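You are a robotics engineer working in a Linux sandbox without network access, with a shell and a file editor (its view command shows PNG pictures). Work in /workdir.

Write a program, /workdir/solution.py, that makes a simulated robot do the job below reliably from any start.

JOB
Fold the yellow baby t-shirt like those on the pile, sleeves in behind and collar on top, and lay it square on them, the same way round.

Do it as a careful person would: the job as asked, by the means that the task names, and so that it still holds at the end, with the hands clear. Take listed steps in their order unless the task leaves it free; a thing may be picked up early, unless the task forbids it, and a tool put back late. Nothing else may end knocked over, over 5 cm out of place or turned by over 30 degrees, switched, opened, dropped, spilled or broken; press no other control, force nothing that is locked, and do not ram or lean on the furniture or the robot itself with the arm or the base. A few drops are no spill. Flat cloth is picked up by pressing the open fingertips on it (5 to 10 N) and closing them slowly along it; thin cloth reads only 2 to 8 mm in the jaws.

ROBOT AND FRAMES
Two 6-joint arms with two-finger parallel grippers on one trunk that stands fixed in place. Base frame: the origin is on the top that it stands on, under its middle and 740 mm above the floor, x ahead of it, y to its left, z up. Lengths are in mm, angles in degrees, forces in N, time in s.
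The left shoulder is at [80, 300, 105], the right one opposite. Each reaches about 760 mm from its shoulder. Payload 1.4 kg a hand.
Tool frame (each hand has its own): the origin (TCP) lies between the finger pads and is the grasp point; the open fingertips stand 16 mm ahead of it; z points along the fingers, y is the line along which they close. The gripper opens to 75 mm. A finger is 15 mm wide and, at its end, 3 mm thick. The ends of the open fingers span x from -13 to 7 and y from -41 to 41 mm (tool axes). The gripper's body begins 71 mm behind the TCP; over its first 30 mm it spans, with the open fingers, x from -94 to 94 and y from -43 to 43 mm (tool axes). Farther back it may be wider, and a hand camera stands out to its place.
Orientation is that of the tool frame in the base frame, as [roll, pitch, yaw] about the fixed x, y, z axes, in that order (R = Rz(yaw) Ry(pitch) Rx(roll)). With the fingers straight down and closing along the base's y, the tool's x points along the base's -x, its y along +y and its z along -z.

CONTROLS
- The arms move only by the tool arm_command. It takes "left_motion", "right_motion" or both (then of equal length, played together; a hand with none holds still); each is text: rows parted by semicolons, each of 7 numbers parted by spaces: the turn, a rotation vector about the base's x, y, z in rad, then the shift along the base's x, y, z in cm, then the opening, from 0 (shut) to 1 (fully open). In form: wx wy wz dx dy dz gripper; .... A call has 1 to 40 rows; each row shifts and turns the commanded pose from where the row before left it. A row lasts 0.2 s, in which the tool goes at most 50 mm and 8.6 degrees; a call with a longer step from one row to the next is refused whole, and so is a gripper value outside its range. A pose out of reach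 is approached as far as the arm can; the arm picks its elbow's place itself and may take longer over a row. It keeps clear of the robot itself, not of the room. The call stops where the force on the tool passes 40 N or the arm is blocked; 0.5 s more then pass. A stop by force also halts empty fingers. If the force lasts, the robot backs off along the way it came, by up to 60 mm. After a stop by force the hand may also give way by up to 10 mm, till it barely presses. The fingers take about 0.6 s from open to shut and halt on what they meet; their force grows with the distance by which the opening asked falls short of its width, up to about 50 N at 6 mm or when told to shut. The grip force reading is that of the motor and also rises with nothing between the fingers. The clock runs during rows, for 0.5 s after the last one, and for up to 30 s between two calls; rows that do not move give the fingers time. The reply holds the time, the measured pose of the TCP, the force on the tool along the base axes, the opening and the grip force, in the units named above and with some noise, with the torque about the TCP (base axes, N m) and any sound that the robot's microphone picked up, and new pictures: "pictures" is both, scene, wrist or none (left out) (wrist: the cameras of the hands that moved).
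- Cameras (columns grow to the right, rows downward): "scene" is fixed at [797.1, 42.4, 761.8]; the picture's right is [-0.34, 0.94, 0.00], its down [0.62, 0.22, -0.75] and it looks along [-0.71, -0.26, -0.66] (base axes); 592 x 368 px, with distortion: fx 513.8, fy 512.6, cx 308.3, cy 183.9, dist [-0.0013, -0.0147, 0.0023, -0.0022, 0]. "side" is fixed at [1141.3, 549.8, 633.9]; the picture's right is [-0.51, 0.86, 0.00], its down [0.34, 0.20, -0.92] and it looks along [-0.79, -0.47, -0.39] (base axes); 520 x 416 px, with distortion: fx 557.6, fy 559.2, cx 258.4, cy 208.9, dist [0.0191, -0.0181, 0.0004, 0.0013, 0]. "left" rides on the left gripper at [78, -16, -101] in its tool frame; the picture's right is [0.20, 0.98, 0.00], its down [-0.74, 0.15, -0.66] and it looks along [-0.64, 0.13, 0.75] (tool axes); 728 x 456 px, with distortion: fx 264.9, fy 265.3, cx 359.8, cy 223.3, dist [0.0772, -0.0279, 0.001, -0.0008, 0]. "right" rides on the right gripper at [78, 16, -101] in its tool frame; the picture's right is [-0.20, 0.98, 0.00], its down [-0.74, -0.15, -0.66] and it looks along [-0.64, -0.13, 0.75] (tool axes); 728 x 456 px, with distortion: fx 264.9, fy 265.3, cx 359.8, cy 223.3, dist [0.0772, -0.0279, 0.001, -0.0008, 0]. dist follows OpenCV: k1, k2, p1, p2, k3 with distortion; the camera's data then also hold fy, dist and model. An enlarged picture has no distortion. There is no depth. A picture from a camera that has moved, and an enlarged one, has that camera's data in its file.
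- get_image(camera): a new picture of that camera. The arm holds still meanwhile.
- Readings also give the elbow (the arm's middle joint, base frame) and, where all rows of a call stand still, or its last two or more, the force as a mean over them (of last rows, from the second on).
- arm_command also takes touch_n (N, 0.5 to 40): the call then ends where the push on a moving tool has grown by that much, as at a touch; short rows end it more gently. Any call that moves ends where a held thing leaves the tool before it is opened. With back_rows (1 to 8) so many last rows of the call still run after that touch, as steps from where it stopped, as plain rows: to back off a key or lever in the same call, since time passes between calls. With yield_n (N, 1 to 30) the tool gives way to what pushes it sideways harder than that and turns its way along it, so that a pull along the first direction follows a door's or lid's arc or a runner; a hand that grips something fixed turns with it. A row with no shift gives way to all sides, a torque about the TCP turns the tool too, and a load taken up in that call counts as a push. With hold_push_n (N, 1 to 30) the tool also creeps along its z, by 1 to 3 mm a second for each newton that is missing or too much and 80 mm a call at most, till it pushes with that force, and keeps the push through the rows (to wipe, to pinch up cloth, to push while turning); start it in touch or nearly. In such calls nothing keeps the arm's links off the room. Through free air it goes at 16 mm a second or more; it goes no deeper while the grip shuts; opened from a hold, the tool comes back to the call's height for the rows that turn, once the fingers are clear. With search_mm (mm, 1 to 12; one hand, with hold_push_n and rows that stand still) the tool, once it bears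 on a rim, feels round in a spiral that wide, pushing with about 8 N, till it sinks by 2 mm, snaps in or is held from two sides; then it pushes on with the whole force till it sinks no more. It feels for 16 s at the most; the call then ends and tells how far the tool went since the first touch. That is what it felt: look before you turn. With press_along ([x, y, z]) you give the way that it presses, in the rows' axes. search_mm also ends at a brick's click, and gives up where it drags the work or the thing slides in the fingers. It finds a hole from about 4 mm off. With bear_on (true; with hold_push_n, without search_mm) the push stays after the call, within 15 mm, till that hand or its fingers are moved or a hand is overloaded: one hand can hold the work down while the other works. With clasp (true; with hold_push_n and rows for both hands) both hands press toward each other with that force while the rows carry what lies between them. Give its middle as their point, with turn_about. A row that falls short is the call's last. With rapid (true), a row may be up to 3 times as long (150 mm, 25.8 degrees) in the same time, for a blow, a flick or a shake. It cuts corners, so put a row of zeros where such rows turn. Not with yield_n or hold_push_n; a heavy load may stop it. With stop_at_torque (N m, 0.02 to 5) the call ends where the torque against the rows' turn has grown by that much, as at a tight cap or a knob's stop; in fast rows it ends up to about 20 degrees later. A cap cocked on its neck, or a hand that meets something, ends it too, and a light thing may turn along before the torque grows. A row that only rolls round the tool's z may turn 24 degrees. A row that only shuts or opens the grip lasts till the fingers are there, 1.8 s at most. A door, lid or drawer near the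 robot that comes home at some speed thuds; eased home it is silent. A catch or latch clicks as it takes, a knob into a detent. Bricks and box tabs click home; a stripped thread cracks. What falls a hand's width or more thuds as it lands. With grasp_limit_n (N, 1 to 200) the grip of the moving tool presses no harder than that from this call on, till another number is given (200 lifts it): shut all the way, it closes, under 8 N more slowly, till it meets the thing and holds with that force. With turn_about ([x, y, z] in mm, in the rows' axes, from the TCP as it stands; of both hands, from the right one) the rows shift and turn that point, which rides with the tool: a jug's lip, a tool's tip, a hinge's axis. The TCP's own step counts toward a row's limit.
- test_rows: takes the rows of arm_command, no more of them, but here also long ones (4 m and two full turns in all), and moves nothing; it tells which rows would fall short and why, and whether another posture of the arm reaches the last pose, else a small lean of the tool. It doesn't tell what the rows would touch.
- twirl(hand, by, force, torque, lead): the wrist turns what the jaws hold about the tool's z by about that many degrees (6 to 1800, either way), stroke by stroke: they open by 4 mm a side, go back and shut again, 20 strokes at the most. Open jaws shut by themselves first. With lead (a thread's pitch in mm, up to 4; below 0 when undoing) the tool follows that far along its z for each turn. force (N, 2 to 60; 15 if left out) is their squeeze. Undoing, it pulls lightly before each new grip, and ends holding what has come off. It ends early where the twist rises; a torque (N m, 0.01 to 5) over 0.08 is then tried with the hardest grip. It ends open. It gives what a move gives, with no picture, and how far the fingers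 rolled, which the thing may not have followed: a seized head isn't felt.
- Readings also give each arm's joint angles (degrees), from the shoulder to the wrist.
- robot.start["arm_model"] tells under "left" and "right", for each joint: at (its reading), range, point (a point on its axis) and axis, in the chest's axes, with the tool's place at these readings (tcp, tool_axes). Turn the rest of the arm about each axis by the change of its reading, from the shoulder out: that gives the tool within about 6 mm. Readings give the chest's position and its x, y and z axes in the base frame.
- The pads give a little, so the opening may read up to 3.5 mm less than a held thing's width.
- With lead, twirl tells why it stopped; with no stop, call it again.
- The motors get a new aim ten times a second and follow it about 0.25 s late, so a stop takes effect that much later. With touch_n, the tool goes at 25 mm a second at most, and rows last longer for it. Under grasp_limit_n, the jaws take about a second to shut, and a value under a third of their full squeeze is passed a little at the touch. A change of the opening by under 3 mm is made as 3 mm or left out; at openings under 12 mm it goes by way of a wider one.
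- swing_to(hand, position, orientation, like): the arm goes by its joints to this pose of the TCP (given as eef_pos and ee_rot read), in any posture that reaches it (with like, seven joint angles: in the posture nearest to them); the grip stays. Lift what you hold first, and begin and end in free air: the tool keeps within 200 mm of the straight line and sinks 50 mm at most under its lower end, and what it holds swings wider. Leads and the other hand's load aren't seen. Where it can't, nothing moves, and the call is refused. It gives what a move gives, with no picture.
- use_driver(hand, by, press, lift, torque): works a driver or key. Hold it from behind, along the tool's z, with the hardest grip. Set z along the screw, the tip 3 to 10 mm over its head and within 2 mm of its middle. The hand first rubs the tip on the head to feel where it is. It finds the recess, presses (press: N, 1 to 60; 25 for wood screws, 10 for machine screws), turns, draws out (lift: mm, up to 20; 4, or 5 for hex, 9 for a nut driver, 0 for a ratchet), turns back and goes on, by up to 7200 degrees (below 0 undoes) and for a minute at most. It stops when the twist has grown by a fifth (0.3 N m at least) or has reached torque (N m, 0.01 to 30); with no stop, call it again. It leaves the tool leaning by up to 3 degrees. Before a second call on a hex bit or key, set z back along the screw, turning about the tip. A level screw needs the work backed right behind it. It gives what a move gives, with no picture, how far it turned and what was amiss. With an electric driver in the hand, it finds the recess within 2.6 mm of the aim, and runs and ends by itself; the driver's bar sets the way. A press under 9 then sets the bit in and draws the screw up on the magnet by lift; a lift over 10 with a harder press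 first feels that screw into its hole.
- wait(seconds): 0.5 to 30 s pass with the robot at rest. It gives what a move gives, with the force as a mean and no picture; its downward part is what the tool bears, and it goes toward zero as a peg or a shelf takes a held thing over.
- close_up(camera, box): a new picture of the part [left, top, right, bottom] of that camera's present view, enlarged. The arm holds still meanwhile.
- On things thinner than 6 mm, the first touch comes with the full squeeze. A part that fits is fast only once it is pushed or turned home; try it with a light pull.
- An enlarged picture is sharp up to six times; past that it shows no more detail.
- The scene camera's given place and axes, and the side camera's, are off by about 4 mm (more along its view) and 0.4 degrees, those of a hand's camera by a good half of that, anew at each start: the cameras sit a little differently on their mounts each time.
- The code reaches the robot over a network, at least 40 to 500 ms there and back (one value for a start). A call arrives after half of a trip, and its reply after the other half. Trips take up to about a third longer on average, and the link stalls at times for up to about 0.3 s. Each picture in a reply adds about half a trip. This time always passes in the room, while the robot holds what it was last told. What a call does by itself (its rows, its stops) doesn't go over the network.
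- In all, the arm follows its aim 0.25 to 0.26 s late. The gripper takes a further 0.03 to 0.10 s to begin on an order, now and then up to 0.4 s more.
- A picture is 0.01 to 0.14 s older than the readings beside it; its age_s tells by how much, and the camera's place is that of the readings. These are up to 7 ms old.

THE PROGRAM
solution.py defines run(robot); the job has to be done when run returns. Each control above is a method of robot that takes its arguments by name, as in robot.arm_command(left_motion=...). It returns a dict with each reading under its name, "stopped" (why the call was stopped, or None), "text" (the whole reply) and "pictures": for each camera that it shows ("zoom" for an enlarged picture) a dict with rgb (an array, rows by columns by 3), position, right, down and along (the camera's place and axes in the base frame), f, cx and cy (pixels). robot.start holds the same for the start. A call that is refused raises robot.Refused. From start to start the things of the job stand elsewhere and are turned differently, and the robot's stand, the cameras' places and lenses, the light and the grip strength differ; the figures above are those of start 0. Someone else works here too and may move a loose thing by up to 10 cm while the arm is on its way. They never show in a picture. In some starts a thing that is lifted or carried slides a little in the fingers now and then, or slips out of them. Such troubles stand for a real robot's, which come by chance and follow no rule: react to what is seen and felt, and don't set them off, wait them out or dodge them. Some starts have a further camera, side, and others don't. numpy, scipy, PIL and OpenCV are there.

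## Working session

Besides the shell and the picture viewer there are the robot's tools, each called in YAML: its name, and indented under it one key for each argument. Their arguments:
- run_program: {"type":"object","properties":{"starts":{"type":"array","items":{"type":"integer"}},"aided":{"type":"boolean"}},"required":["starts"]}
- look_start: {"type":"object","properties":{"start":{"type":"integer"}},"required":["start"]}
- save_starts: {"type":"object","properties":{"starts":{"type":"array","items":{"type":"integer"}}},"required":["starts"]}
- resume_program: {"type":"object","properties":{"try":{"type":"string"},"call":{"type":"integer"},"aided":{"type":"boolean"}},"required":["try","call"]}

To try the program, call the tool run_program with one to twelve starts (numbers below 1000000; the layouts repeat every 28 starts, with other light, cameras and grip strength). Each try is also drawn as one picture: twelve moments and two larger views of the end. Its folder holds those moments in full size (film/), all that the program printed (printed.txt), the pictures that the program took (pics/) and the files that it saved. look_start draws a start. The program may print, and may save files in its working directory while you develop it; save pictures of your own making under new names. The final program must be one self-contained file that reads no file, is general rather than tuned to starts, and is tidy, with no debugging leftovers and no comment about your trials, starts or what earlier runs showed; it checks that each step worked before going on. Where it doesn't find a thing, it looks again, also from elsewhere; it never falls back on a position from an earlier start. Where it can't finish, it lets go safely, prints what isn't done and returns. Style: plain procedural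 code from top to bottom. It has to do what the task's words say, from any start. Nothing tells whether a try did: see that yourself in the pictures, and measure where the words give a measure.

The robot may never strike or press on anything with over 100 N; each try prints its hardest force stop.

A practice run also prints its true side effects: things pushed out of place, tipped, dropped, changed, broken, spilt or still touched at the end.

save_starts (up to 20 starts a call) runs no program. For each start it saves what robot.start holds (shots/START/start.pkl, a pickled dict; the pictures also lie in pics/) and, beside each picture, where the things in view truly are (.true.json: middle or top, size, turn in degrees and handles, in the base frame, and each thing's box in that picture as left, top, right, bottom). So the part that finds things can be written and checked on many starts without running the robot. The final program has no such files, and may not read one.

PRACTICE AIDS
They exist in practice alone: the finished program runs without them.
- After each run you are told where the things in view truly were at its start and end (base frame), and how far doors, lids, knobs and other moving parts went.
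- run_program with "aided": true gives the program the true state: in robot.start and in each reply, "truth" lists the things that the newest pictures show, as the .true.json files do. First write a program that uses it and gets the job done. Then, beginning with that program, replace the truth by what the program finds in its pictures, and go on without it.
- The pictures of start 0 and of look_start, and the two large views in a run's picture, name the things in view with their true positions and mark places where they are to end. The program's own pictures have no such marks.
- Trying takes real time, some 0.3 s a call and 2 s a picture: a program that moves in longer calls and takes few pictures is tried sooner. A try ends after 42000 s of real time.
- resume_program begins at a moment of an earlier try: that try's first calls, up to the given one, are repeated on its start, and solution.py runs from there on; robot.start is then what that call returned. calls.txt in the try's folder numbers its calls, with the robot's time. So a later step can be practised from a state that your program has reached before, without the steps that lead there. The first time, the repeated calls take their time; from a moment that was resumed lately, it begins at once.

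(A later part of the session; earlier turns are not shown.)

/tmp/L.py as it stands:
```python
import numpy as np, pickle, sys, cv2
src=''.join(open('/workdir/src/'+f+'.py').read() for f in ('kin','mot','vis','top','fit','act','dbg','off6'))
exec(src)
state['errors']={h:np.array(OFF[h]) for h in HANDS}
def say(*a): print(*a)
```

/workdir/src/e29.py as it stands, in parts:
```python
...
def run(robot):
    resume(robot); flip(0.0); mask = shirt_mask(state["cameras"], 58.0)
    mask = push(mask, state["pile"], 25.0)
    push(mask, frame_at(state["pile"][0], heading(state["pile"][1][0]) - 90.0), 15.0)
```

```bash
cd /workdir; cat src/e26lib.py src/e28.py src/res.py; cat /tmp/f9.py; ls tools; cat tools/ed.py tools/mkres.py tools/L.py tools/fv.py tools/sv.py tools/lg.sh tools/mock.py
```

```text
STAND_OFF = (0.0, 2.0, 1.0, 0.0), (0.0, 6.0, 1.0, 0.0), (0.0, 20.0, 1.0, 0.0), (0.0, 70.0, 1.0, 0.0)

def slide(mask, spots, ends):
    plan = first_plan([action(spots, ends - spots, [[stop(end, 0.0)] for end in ends], STAND_OFF, 0.0, slack=90.0, edge=False)])
    routes = plan["routes"]; keep(plan, mask)
    swing({**PARKED, **{hand: joints_for(hand, places[0], axes[0])[0] for hand, (places, axes) in routes.items()}})
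    move(paths_of(plan, [1])); move(paths_of(plan, [2]))
    move(paths_of(plan, [2, 2, 2, 2, -5]), speed=12.0, hold_push_n=5.0, press_along=[0, 0, -1])
    move(paths_of(plan, [-2, -1]))

def top_folds(mask, frame):
    chest, hem = extent(mask, frame, 1, 270.0), extent(mask, frame, 1, 30.0)
    ahead = max(165.0 - frame[0][0], 0.0)
    for inset in (24.0, 17.0):
        spots, ways = [], []
        for v in chest + [inset, -inset]:
            start, end = extent(mask, frame, 0, v)[1] - 24.0, 13.0
            spots.append(out_of(frame, (start, v)))
            arch = [(0.01, 0.16, 0.0), (0.14, 0.4, 0.0), (0.5, 0.47, 5.0), (0.78, 0.39, 15.0), (0.94, 0.26, 25.0), (1.0, 0.12, 35.0)]
            ways.append([stop(out_of(frame, (ahead + start + share * (end - start), v + share * (hem - chest).mean())),
                              rise * (start - end), 0.0, tilt * frame[1][0]) for share, rise, tilt in arch])
        yield action(spots, [-frame[1][0]] * 2, ways, LIFT_OFF, opening=44.0, slack=30.0, thick=16.0)

def liftings(mask, packet, long, goal, grip=92.0, thick=28.0):
    turn = wrap(heading(goal[1][0]) - heading(packet[1][0]))
    sides = extent(mask, packet, 1, grip) + [38.0, -38.0]
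    spots, floor = out_of(packet, [(grip, v) for v in sides]), floor_at(goal[0])
    a = grip - long / 2
    way = [(out_of(packet, (grip - 25.0, 0.0)), 80.0, 0.0, 0.0), (out_of(packet, (grip - 50.0, 0.0)), floor + 125.0, 0.0, 0.0)]
    way += [(out_of(goal, (a - back, 0.0)), floor + z, turn, tilt) for back, z, tilt in ((45.0, 125.0, 10.0), (30.0, 80.0, 20.0), (8.0, 45.0, 30.0), (0.0, 22.0, 35.0))]
    ways = [[stop(xy + v * toward(heading(packet[1][1]) + turned), z, turned, -np.sign(v) * tilt * goal[1][1]) for xy, z, turned, tilt in way] for v in sides]
    yield action(spots, [packet[1][1], -packet[1][1]], ways, SLIP_OFF, opening=64.0, slack=10.0, thick=thick)

def transfer(way):
    cameras, mask = find_things(18.0); packet, size, fill = packet_in(mask, way); say("PACKET", packet[0], heading(packet[1][0]), size, fill)
    zoom(at(points_of(mask).mean(0), 20), 220)
    plan = first_plan(liftings(mask, packet, size[0], state["pile"]))
    if grab(plan, mask):
        zoom(at(points_of(mask).mean(0), 40), 220)
        carry(plan, 0, 3); zoom(at(state["pile"][0], 100), 260); finish(plan, 3)
    cameras, mask = find_things(58.0); keep(None, mask); zoom(at(state["pile"][0], 50), 200)
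    say("RESULT", np.percentile(into(state["pile"], points_of(mask)), [0.2, 99.8], axis=0).T.ravel())

PAT_OFF = (0.0, 2.0, 1.0, 50.0), (0.0, 6.0, 1.0, 50.0), (0.0, 20.0, 1.0, 50.0), (0.0, 50.0, 1.0, 50.0)

def pats(mask, frame):
    for i, u in enumerate((45.0, 145.0, 245.0)):
        spots = out_of(frame, [(u, v) for v in extent(mask, frame, 1, u) + [8.0, -8.0]])
        plan = first_plan([action(spots, [frame[1][0]] * 2, [[stop(s, 20.0)] for s in spots], PAT_OFF, 50.0, slack=10.0, thick=30.0)])
        routes = plan["routes"]; shift = at(25.0 * frame[1][0], 0.0)
        if not i: swing({hand: joints_for(hand, places[0], axes[0])[0] for hand, (places, axes) in routes.items()}, 50.0)
        go = lambda *z: {hand: [(places[2] + shift + k * UP, axes[2], 50.0) for k in z] for hand, (places, axes) in routes.items()}
        move(go(50.0, 0.0)); move(go(0.0, 1.0, 0.0, 1.0), hold_push_n=6.0, press_along=[0, 0, -1]); move(go(50.0))

def turnings(mask, packet, long, goal, over):
    turn = wrap(heading(goal[1][0]) - heading(packet[1][0]) + 180.0 * over)
    corners = extent(mask, packet, 1, 35.0) + [24.0, -24.0]
    spots = out_of(packet, [(extent(mask, packet, 0, v)[0] + 32.0, v) for v in corners])
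    floor, end, high = floor_at(goal[0]), 8.0 - long / 2, long + 5.0
    for hover in HOVERS:
        way = [(out_of(packet, (u, corners.mean())), floor_at(spots[0]) + z, 0.0, 0.0) for u, z in ((35.0, 100.0), (70.0, high + 10.0))]
        way += [(out_of(goal, (a, 0.0)), floor + z, turn, tilt) for a, z, tilt in (
            (hover - 40.0, high, 0.0), (hover, 135.0, 10.0), (hover, 92.0, 15.0), (0.65 * hover + 0.35 * end, 90.0, 25.0),
            (0.25 * hover + 0.75 * end, 62.0, 30.0), (end, 24.0, 40.0))]
        ways = [[stop(xy + v * toward(heading(packet[1][1]) + turned), z, turned, tilt * goal[1][0]) for xy, z, turned, tilt in way]
                for v in corners - corners.mean()]
        say("hover", hover)
        yield action(spots, [packet[1][0]] * 2, ways, SLIP_OFF, opening=56.0, slack=8.0, thick=30.0)

HOVERS = (110.0, 100.0, 90.0, 75.0)
PACKET[0] = 176.0

def flip(way):
    cameras, mask = find_things(18.0); packet, size, fill = packet_in(mask, way); say("PACKET", packet[0], heading(packet[1][0]), size, fill)
    zoom(at(points_of(mask).mean(0), 20), 220)
    plan = first_plan(turnings(mask, packet, size[0], state["pile"], True))
    for h, (p, ax) in plan['routes'].items(): say(h, np.degrees(np.arcsin(ax[:, :2, 2] @ state['pile'][1].T)).T)
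    if grab(plan, mask):
        
        finish(plan)
    cameras, mask = find_things(58.0); keep(None, mask); zoom(at(state["pile"][0], 50), 200)
    say("RESULT", np.percentile(into(state["pile"], points_of(mask)), [0.2, 99.8], axis=0).T.ravel())

def resume(robot):
    begin(robot); note(robot.start)
    state['errors'] = {h: np.array(e) for h, e in {'left': [-0.121, 0.239, 0.585, 2.842, 1.054, 0.608, 15.093, -0.92, -6.165, 0.144, -0.078, -0.021, 0.407, 1.422, -5.309], 'right': [0.346, 0.134, 0.55, -0.651, -1.476, -1.989, 0.014, 2.793, -3.756, -0.139, -0.235, 0.02, -2.067, -1.826, -4.731]}.items()}
    state['grey'] = {h: np.array(e) for h, e in {'right': [136.0, 126.0, 113.0], 'left': [137.0, 128.0, 116.0]}.items()}
    state.update(edge=494.0, farthest=725.0, pile=frame_at([278.06989297182497, 182.71834653688825], -173.39594004488595)); state['pile size'] = np.array([161.37440571673824, 150.29409910229836])
exec(open('/workdir/tools/feas.py').read())
def tr(packet,long,goal,hover,skew,inset):
    turn = wrap(heading(goal[1][0]) - heading(packet[1][0]) + 180.0)
    corners=np.array([-76+24,76-inset]); spots=out_of(packet,[(32,v) for v in corners]); floor=40; end=36-long/2; high=long+5
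    way = [(out_of(packet, (u, 0)), z, 0.0, 0.0) for u, z in ((35.0, 100.0), (70.0, high + 10.0))]
    way += [(out_of(goal, (a, 0.0)), floor + z, turn-s*skew, tilt) for a, z, s, tilt in (
            (hover - 45.0, high-10, 0.7, 0.0), (hover-8, 125.0, 1, 10.0), (hover, 88.0, 1, 15.0), (0.65 * hover + 0.35 * end, 86.0, 0.5, 25.0),
            (0.25 * hover + 0.75 * end, 62.0, 0, 30.0), (end, 24.0, 0, 40.0))]
    ways = [[stop(xy + v * toward(heading(packet[1][1]) + turned), z, turned, tilt * goal[1][0]) for xy, z, turned, tilt in way] for v in corners]
    return action(spots, [packet[1][0]] * 2, ways, SLIP_OFF, opening=56.0, slack=8.0, thick=30.0)
for p in PILES[int(sys.argv[1])::2]:
    if p[2]<0: continue
    setup(p); pk=frame_at((280,-45),0); out=[]
    for hover in (110,95,80,65,50,35):
        pl=first_plan([tr(pk,178,state['pile'],hover,0,24)])
        if pl: out+=[hover,round(pl['cost'])]; break
    print(p,out,flush=True)
L.py
b.py
cal.py
cam.py
cat2.py
ed.py
errors.json
feas.py
fitcol.py
fv.py
grip.py
last.sh
lg.sh
m0.py
m1.py
manh.py
mkres.py
mock.py
mont.py
piles.json
sv.py
var.py
import os; os.chdir('/workdir')
def sub(f,*pairs):
    s=open('src/'+f).read()
    for a,b in zip(pairs[::2],pairs[1::2]):
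        assert s.count(a)==1,(f,a,s.count(a)); s=s.replace(a,b)
    open('src/'+f,'w').write(s)
def cut(f,a,b,new):
    s=open('src/'+f).read(); i=s.index(a); j=s.index(b,i) if b else len(s); open('src/'+f,'w').write(s[:i]+new+s[j:])
# mkres.py RUN/topNN : writes src/res.py with the state of that moment, for resumed experiments
exec(open('/workdir/tools/L.py').read())
D=load(sys.argv[1]); s=D['state']
open('/workdir/src/res.py','w').write('''
def resume(robot):
    begin(robot); note(robot.start)
    state['errors'] = {h: np.array(e) for h, e in %r.items()}
    state['grey'] = {h: np.array(e) for h, e in %r.items()}
    state.update(edge=%r, farthest=%r, pile=frame_at(%r, %r)); state['pile size'] = np.array(%r)
'''%({h:e.round(3).tolist() for h,e in s['errors'].items()},{c['hand']:c['grey'].tolist() for c in D['cameras']},float(s['edge']),float(s['farthest']),s['pile'][0].tolist(),float(heading(s['pile'][1][0])),s['pile size'].tolist()))
import numpy as np, pickle, sys, cv2, glob, json, os
exec(''.join(open('/workdir/src/'+f+'.py').read() for f in ('kin','mot','vis','top','fit','act','fold','dbg','off6')))
state['errors']={h:np.array(OFF[h]) for h in HANDS}
state.update(edge=485., farthest=725., least=300., pile=frame_at((291,194),182), held=[], grey={}, clear=np.full(CELLS,999.)); state['pile size']=np.array([160.,150])
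def say(*a): print(*[round(float(x), 2) if isinstance(x, (float, np.floating)) else x for x in a])
def load(name):
    D=pickle.load(open(glob.glob('/workdir/runs/'+name+'*.pkl')[0],'rb')); state.update(D.get('state',{})); state['cameras']=D['cameras']; [c.setdefault('hidden',own_hand_mask(c)) for c in D['cameras']]
    if 'taken' in D: state['clear']=distance_to(np.unpackbits(D['taken']).reshape(CELLS)>0)
    return D
def montage(T,n,out='a'):
    T=list(T)
    while len(T)%n: T.append(0*T[0])
    cv2.imwrite('/workdir/view/%s.png'%out,np.vstack([np.hstack(T[i:i+n]) for i in range(0,len(T),n)])[:,:,::-1])
# fv.py cols scale RUN/topNN ... : enlarged views around the shirt, both cameras with '+'
exec(open('/workdir/tools/L.py').read())
n,k=int(sys.argv[1]),float(sys.argv[2]); T=[]; R=int(os.environ.get('R',200))
for a in sys.argv[3:]:
  for f in sorted(glob.glob('/workdir/runs/'+a.rstrip('+')+'*.pkl')):
    D=load(f[14:-4]); cams=sorted(D['cameras'][:2],key=lambda c:c['hand']); z=float(os.environ.get('Z',10)); m=shirt_mask(D['cameras'],z); P=points_of(m); mid=(P.min(0)+P.max(0))/2
    for c in cams[:1+a.endswith('+')]:
        im=np.clip(top_view(c,z)[0]*135,0,255).astype(np.uint8)
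        for j in ((D.get('plan') or {}).get('jobs') or {}).values():
            for p,col in ((j['spot'],(255,0,0)),(j['end'],(0,0,255))): q=cell(p); cv2.circle(im,(int(q[1]),int(q[0])),2,col,-1)
        q=cell(mid); im=np.pad(im,((R,R),(R,R),(0,0)))[q[0]:q[0]+2*R,q[1]:q[1]+2*R][::-1,::-1]
        im=cv2.resize(im,None,fx=k,fy=k,interpolation=cv2.INTER_CUBIC); cv2.putText(im,f.split('start')[1][:-4],(3,14),0,0.5,(255,255,255),1); T.append(im)
montage(T,n)
import sys,glob,cv2,numpy as np,re,json,os
# sv.py cols scale run... : montage of the kept top views, with true hem corners (H), sleeve tips (S) and neck (N)
n,k=int(sys.argv[1]),float(sys.argv[2]); T=[]
for r in sys.argv[3:]:
    for f in sorted(glob.glob('/workdir/runs/%s%s*.png'%(r,'' if '/' in r else '/top'))):
        im=cv2.resize(cv2.imread(f),None,fx=k,fy=k,interpolation=cv2.INTER_AREA); p=f.split('/')
        m=re.search(r'KEPT %s .*?(\[\[\[.*)'%p[-1][:-4],open(os.path.dirname(f)+'/log.txt').read())
        if m:
            t=json.loads(m.group(1))
            for c,l in zip(t[0]+[t[1]],'HhSsN'): cv2.putText(im,l,(int((240-c[1])*k)-5,int((540-c[0])*k)+5),0,0.5,(255,255,255),2)
        cv2.putText(im,p[-2].split('start')[1]+' '+p[-1][3:-4],(3,14),0,0.5,(255,255,255),1); T.append(im)
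while len(T)%n: T.append(0*T[0])
cv2.imwrite('/workdir/view/a.png',np.vstack([np.hstack(T[i:i+n]) for i in range(0,len(T),n)]))
#!/bin/bash
for r in "$@"; do for d in /workdir/runs/$r; do echo "== $(basename $d)"; grep -v '^KEPT\|^CAL\|^WHY\|^  gone\|^calibrated\|held True' $d/log.txt | grep -v '^  t[0-9][^!]*$' | grep -v 'changed by as much' | sed 's/ \[\[\[.*//; s/array//g' | cut -c1-${W:-200}; done; done
"""Kinematic stand-in for the robot, to catch code errors and bad poses."""
import sys, pickle, os, runpy, numpy as np, cv2
sys.path.insert(0,'/workdir/tools'); sys.path.insert(0,'/workdir/src')
import kin, cam as C
from scipy.spatial.transform import Rotation as Rot
R=[(0,122),(195,122),(195,162),(250,190),(295,103),(325,43),(315,0)]
SHIRT=np.array(R+[(u,-v) for u,v in R[::-1]],float)
def clipv(P,lo,hi): return np.c_[P[:,0],np.clip(P[:,1],lo,hi)]
X0,YC=[float(v) for v in os.environ.get('PLACE','160,-56').split(',')]
F=np.array([X0,YC]); D=np.array([0,0])
SCENES=[np.array([(200,-300),(400,-250),(350,-100),(220,-150.)]),np.c_[390-np.minimum(SHIRT[:,0],230),SHIRT[:,1]-130],np.c_[290+SHIRT[:,1],15-np.minimum(SHIRT[:,0],200)],SHIRT+F,clipv(SHIRT,-200,75)+F+D,clipv(SHIRT,-73,73)+F+D,np.c_[np.maximum(SHIRT[:,0],167),clipv(SHIRT,-77,77)[:,1]]+F+D]
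class Mock:
    class Refused(Exception): pass
    def __init__(s,n,poly=None):
        s.start=pickle.load(open(f'/workdir/shots/{n}/start.pkl','rb')); s.t=0; s.held=0; s.rng=np.random.default_rng(n)
        s.p={h:np.array(s.start[h+'_eef_pos']) for h in kin.HANDS}; s.R={h:Rot.from_euler('xyz',s.start[h+'_ee_rot'],degrees=True).as_matrix() for h in kin.HANDS}
        s.p0=dict(s.p); s.R0=dict(s.R); s.w={h:75. for h in kin.HANDS}; s.place(); s.calls=0; s.scene=int(os.environ.get('SCENE',0)); s.holding=False
        import json,glob
        s.pile=[t for f in glob.glob(f'/workdir/shots/{n}/pics/*.true.json') for t in json.load(open(f))['things'] if t['name'].startswith('folded') and t['centre'][2]>20]
    def place(s):
        a=s.rng.normal(0,12); s.M=kin.rot('z',a)[:2,:2]; s.o=np.array([150,-130])+s.rng.normal(0,10,2)
    def truth(s):
        w=lambda p:(list(s.M@np.array(p,float)+s.o)+[2.])
        return [dict(name='baby t-shirt',own_corners=[[*SCENES[min(s.scene,len(SCENES)-1)][i],2.] for i in (0,-1,3,-4)],neck=w((320,0)),centre=w((160,0)),lies_open=0.7,top_z=10)]+s.pile[:1]
    def pic(s,name):
        c=dict(s.start['pictures'][name])
        if name in s.p:
            T=s.R[name]@s.R0[name].T; c['position']=s.p[name]+T@(c['position']-s.p0[name])
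            for k in('right','down','along'): c[k]=T@c[k]
        H,W=c['rgb'].shape[:2]; im=np.full((H,W,3),(130,126,118),np.uint8)
        def fill(P,z,col):
            P=np.concatenate([np.linspace(a,b,12) for a,b in zip(P,np.roll(P,-1,0))]); uv=C.project(c,np.c_[P,np.full(len(P),z)]); uv=uv[uv[:,0]>-5e3]
            if len(uv)>2: cv2.fillPoly(im,[uv.astype(np.int32)],col)
        for t in s.pile[:1]: fill(np.array([(-74,-80),(74,-80),(74,80),(-74,80)])@kin.rot('z',t['yaw'])[:2,:2].T+t['centre'][:2],40,(145,158,128))
        for t in s.pile[:1]: fill(np.array([(-20,40),(20,40),(20,46),(-20,46)])@kin.rot('z',t['yaw'])[:2,:2].T+t['centre'][:2],40,(95,104,84))
        fill(SCENES[min(s.scene,len(SCENES)-1)],5,(190,150,70)); c['rgb']=im; return c
    def reply(s,pics=()):
        r=dict(stopped=None,text='',time_s=s.t,pictures={n:s.pic(n) for n in pics},truth=s.truth())
        for h in s.p: r.update({h+'_eef_pos':list(s.p[h]),h+'_ee_rot':list(Rot.from_matrix(s.R[h]).as_euler('xyz',degrees=True)),h+'_width':s.w[h],h+'_wrist_force':[0,0,0],h+'_grip_force':10})
        return r
    def arm_command(s,left_motion=None,right_motion=None,pictures='none',rapid=False,**kw):
        M={h:np.array([[float(v) for v in r.split()] for r in m.split(';')]) for h,m in(('left',left_motion),('right',right_motion)) if m}
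        n={len(m) for m in M.values()}; assert len(n)==1 and max(n)<=40; n=max(n); k=3 if rapid else 1; s.calls+=1; st=None; warn={}
        for i in range(n):
            for h,m in M.items():
                r=m[i]; assert np.linalg.norm(r[3:6])<=5*k+1e-3 and np.linalg.norm(r[:3])<=0.1501*k and 0<=r[6]<=1,(h,r)
                s.p[h]=s.p[h]+r[3:6]*10; s.R[h]=Rot.from_rotvec(r[:3]).as_matrix()@s.R[h]; s.w[h]=max(r[6]*75,4.0*s.holding)
                q,mg=G['joints_for'](h,*G['offset'](h,s.p[h],s.R[h],1))
                mg=mg.min()
                if mg<-1.5: warn[h,'joint']=(i,q.round(),round(mg),s.p[h].round())
                rm=G['room_for'](h,*G['offset'](h,s.p[h],s.R[h],1))[0].min()
                if rm<min(mg,0)-1: warn[h,'self']=(i,round(rm*2+10),s.p[h].round())
                b=G['arm_balls'](h,q)
                if (b[0][17:,2]-b[1][17:]).min()<0: warn[h,'table']=(i,s.p[h].round())
            g=G['gaps'](*[G['arm_balls'](h,G['joints_for'](h,s.p[h],s.R[h])[0]) for h in s.p]).min()
            if g<5: warn['arms']=(i,round(g),s.p['left'].round(),s.p['right'].round())
        if 'hold_push_n' in kw:
            s.scene+=1; s.holding=True
            for h in M: s.w[h]=4.0
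        if s.holding: s.held+=n*0.2+0.7
        if min(s.w[h] for h in M)>10: s.holding=False
        for k,v in warn.items(): print('WARN call',s.calls,k,v)
        s.t+=n*0.2+0.7
        r=s.reply({'none':[],'wrist':list(M),'scene':['scene'],'both':['scene']+list(M)}[pictures]); r['stopped']=st; return r
    def get_image(s,camera): return dict(pictures={camera:s.pic(camera)},text='',stopped=None,truth=s.truth())
    def close_up(s,camera,box):
        c=s.pic(camera); l,t,r,b=box; k=c['rgb'].shape[1]/(r-l); c['rgb']=cv2.resize(c['rgb'][int(t):int(b),int(l):int(r)],None,fx=k,fy=k)
        c['f']*=k; c['cx']=(c['cx']-l)*k; c['cy']=(c['cy']-t)*k; c.pop('fy'); c.pop('dist'); return dict(pictures={'zoom':c},text='',stopped=None)
    def wait(s,seconds): s.t+=seconds; return s.reply()
if __name__=='__main__':
    os.makedirs('/tmp/mock',exist_ok=True); os.chdir('/tmp/mock'); os.system('rm -f /tmp/mock/*')
    G={}; exec(open('/workdir/solution.py').read(),G); G['OFF']={h:np.zeros(15) for h in kin.HANDS}; G['calibrate']=lambda:True
    for n in sys.argv[1:]:
        m=Mock(int(n)); G['run'](m); print('mock',n,'t',round(m.t),'held',round(m.held),'calls',m.calls)
```

```bash
cd /workdir; ls runs | tail -22; for s in 1 2 3 4; do ls runs/053_start$s/*.pkl | sed 's/.*top//; s/.pkl//' | tr '\n' ' '; echo; done; cat /tmp/s1.py; cat tools/feas.py; cat tools/piles.json; nproc; free -g; df -h /workdir | tail -1
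```

```text
049_start7
049_start9
050_start9
051_start9
052_start9
053_start0
053_start1
053_start11
053_start12
053_start14
053_start18
053_start19
053_start2
053_start21
053_start3
053_start4
053_start7
054_start1
055_start1
056_start1
057_start1
058_start1
01_spread 02_spread 03_lay_by_hem 04_lay_by_hem 05_fold 06_fold 07_fold 08_stack 09_end 
01_spread 02_spread 03_lay_by_hem 04_lay_by_hem 05_fold 06_fold 07_fold 08_stack 09_end 10_spread 11_spread 12_lay_by_hem 13_lay_by_hem 14_spread 15_spread 16_lay_by_hem 17_fold 18_fold 19_fold 20_fold 21_fold 22_spread 23_spread 24_lay_by_hem 25_lay_by_hem 26_lay_by_hem 27_spread 28_spread 
01_spread 02_spread 03_lay_by_hem 04_lay_by_hem 05_spread 06_spread 07_spread 08_spread 09_spread 10_spread 11_spread 12_spread 13_spread 14_lay_by_hem 15_lay_by_hem 16_spread 17_spread 18_lay_by_hem 19_lay_by_hem 20_spread 21_spread 22_lay_by_hem 23_lay_by_hem 24_fold 25_fold 26_spread 27_spread 
01_spread 02_spread 03_lay_by_hem 04_lay_by_hem 05_fold 06_fold 07_spread 08_spread 09_spread 10_spread 11_lay_by_hem 12_lay_by_hem 13_fold 14_fold 15_spread 16_spread 17_lay_by_hem 18_fold 19_fold 20_fold 21_fold 22_fold 23_spread 24_spread 25_lay_by_hem 26_lay_by_hem 27_lay_by_hem 
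exec(open('/workdir/tools/L.py').read())
import re
for d in sorted(glob.glob('/workdir/runs/%s_start*'%sys.argv[1])):
    L=open(d+'/log.txt').read().split('\n')
    for i,l in enumerate(L):
        if l.startswith('SIDE') and l.endswith('2') and L[i+1].startswith('KEPT'):
            j=next((k for k in range(i,len(L)) if L[k].startswith('  edges')),None)
            if not j or any('MISSED' in x for x in L[i:j]): continue
            prev=next(L[k] for k in range(i,0,-1) if L[k].startswith(('  edges','  flat?')))
            num=lambda s:[float(x) for x in re.findall(r'-?\d+\.?\d*',s)]
            a,b=num(prev),num(L[j]); side=float(l.split()[1])
            if prev.startswith('  edges') and (side>0 or a[10]<110 or a[12]<112): continue
            D=pickle.load(open(d+'/'+L[i+1].split()[1]+'.pkl','rb')); state.update(D['state']); plan=D['plan']; fr=frame_at(a[:2],a[2])
            k=next(k for k in range(i,j) if 'PUSH' in L[k])
            s='%2s/%s %+d hem(%d,%d) shift %+3d %+.0f° '%(d.split('start')[1],L[i+1].split()[1][3:5],side,a[0],a[1],side*(b[1]-a[1]),side*(b[2]-a[2]))
            for n in (0,1):
                h=[h for h in plan['jobs'] if plan['jobs'][h]['number']==n][0]; job=plan['jobs'][h]
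                def tip(k):
                    m=re.search(r' %s \[([^\]]*)\] lag\[([^\]]*)\] F\[[^\]]*\] w([\d.]+)'%h[0],L[k]); p=num(m.group(1)); return side*into(fr,p[:2])[1],p[2],float(m.group(3))
                v0=side*into(fr,job['spot'])[1]; ax=plan['routes'][h][1]
                s+='| %s spot %d pre %+d shut %+d z%d w%.1f end %d%+d lean %d yaw %+d tilt %d '%(h[0],v0,tip(k-1)[0]-v0,tip(k)[0]-v0,tip(k)[1],tip(k+1)[2],side*into(fr,job['end'])[1],tip(k+1)[0]-side*into(fr,job['end'])[1],np.degrees(np.arcsin(ax[2][2,0])),(heading(ax[2][:,1])-a[2])%180-90,np.degrees(np.arcsin(side*ax[-5][:2,2]@fr[1][1])))
            e=b[3:10] if side>0 else b[10:17]
            print(s,'=>',np.array(e))
exec(open('/workdir/tools/L.py').read())
import time
R=[(0,122),(195,122),(195,162),(250,190),(295,103),(325,43),(315,0)]
SHIRT=np.array(R+[(u,-v) for u,v in R[::-1]],float)
def poly(frame,P): return cv2.fillPoly(np.zeros(CELLS,np.uint8),[np.round(out_of(frame,P)-CORNER)[:,::-1].astype(np.int32)],1)>0
def clipv(P,lo,hi): return np.c_[P[:,0],np.clip(P[:,1],lo,hi)]
PILES=[p for p in json.load(open('/workdir/tools/piles.json')) if len(p)>1]
def setup(p):
    state['pile']=frame_at(p[1:3],p[3]+90); state['pile size']=np.array([166.,152]); state['edge']=p[1]+200 if p[2]>0 else FARTHEST; state['farthest']=FARTHEST+150*(p[2]>0)
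    state['clear']=(distance_to(box(state['pile'],(-65,65),(-60,60)))-15).clip(0)
    if p[2]<0: state['clear']=np.minimum(state['clear'],distance_to(box(frame_at((421,227),8),(-105,105),(-120,120))))
state['errors']={h:np.zeros(15) for h in HANDS}
[[0, 265, 149, 90], [1, 275, 183, 97], [2, 259, 213, 91], [3, 320, 184, 92], [4, 232, 225, 95], [5, 239, 199, 91], [6, 275, 166, 95], [7, 125, -557, -89], [8, 270, 173, 87], [9, 288, 192, 90], [10, 223, 217, 90], [11, 244, 263, 98], [12, 224, 141, 90], [13, 300, 166, 94], [14, 186, -504, -82], [15, 287, 167, 95], [16, 300, 190, 89], [17, 270, 141, 95], [18, 275, 144, 87], [19, 139, -537, -86], [20, 302, 163, 85], [21, 306, 208, 90], [22, 279, 180, 96], [23], [24, 276, 258, 96], [25, 237, 199, 90], [26, 328, 161, 92], [27, 252, 256, 95]]2
               total        used        free      shared  buff/cache   available
Mem:               3           0           3           0           0           3
Swap:              0           0           0
/dev/vda        252G  7.0G   75G   9% /
```

```bash
cd /workdir; python3 tools/sv.py 6 0.45 053_start1 053_start21; python3 -c "
import cv2; print(cv2.imread('/workdir/view/a.png').shape)"
```

```text
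(1080, 1836, 3)
```

View /workdir/view/a.png

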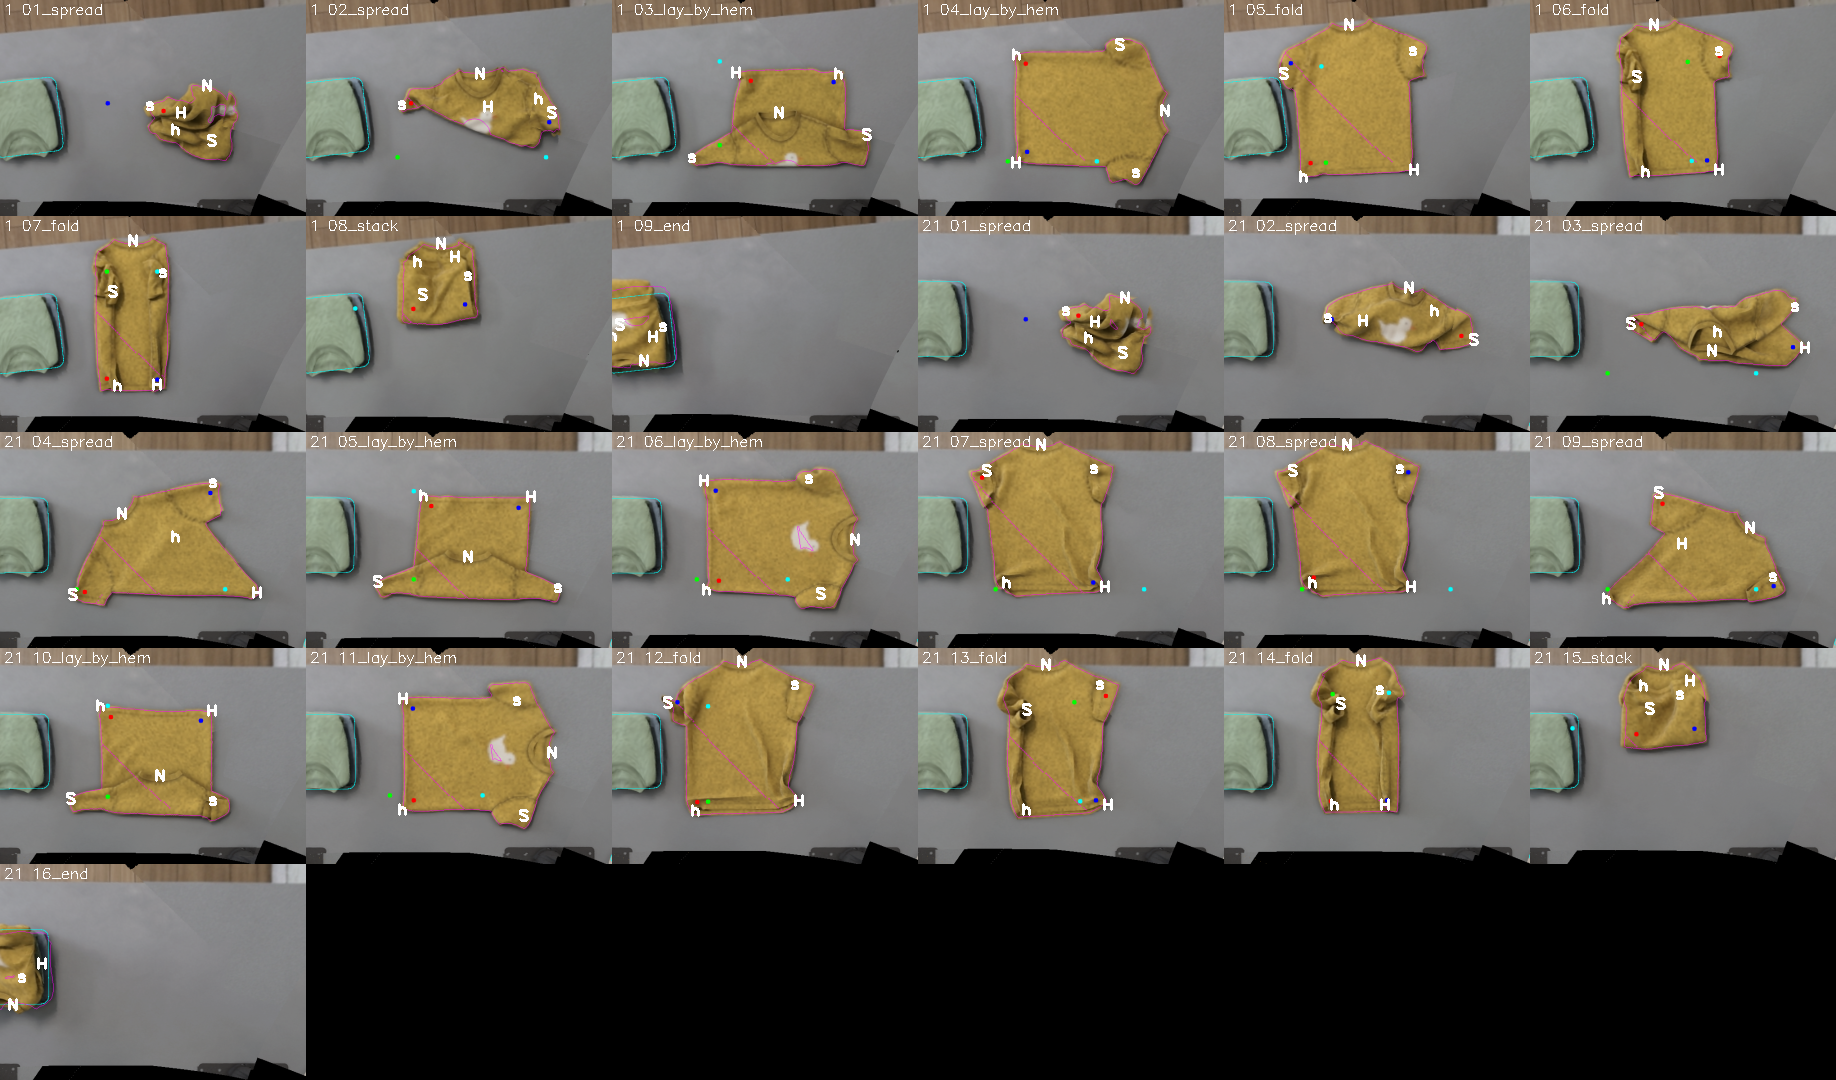

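```bash
cd /workdir; cat > /tmp/ff.py <<'E'
import glob,sys,subprocess,re
args=[]
for d in sorted(glob.glob('/workdir/runs/%s_start*'%sys.argv[1]),key=lambda d:int(d.split('start')[1])):
    if len(sys.argv)>2 and d.split('start')[1] not in sys.argv[2:]: continue
    fs=sorted(glob.glob(d+'/top*.pkl'))
    for i,f in enumerate(fs):
        if 'fold' in f or (i and 'fold' in fs[i-1]): args.append(f[14:-4])
print(len(args)); subprocess.run(['python3','/workdir/tools/fv.py','8','0.6']+args)
E
R=195 Z=10 python3 /tmp/ff.py 053 2 3 4 7 12
```

```text
40
```

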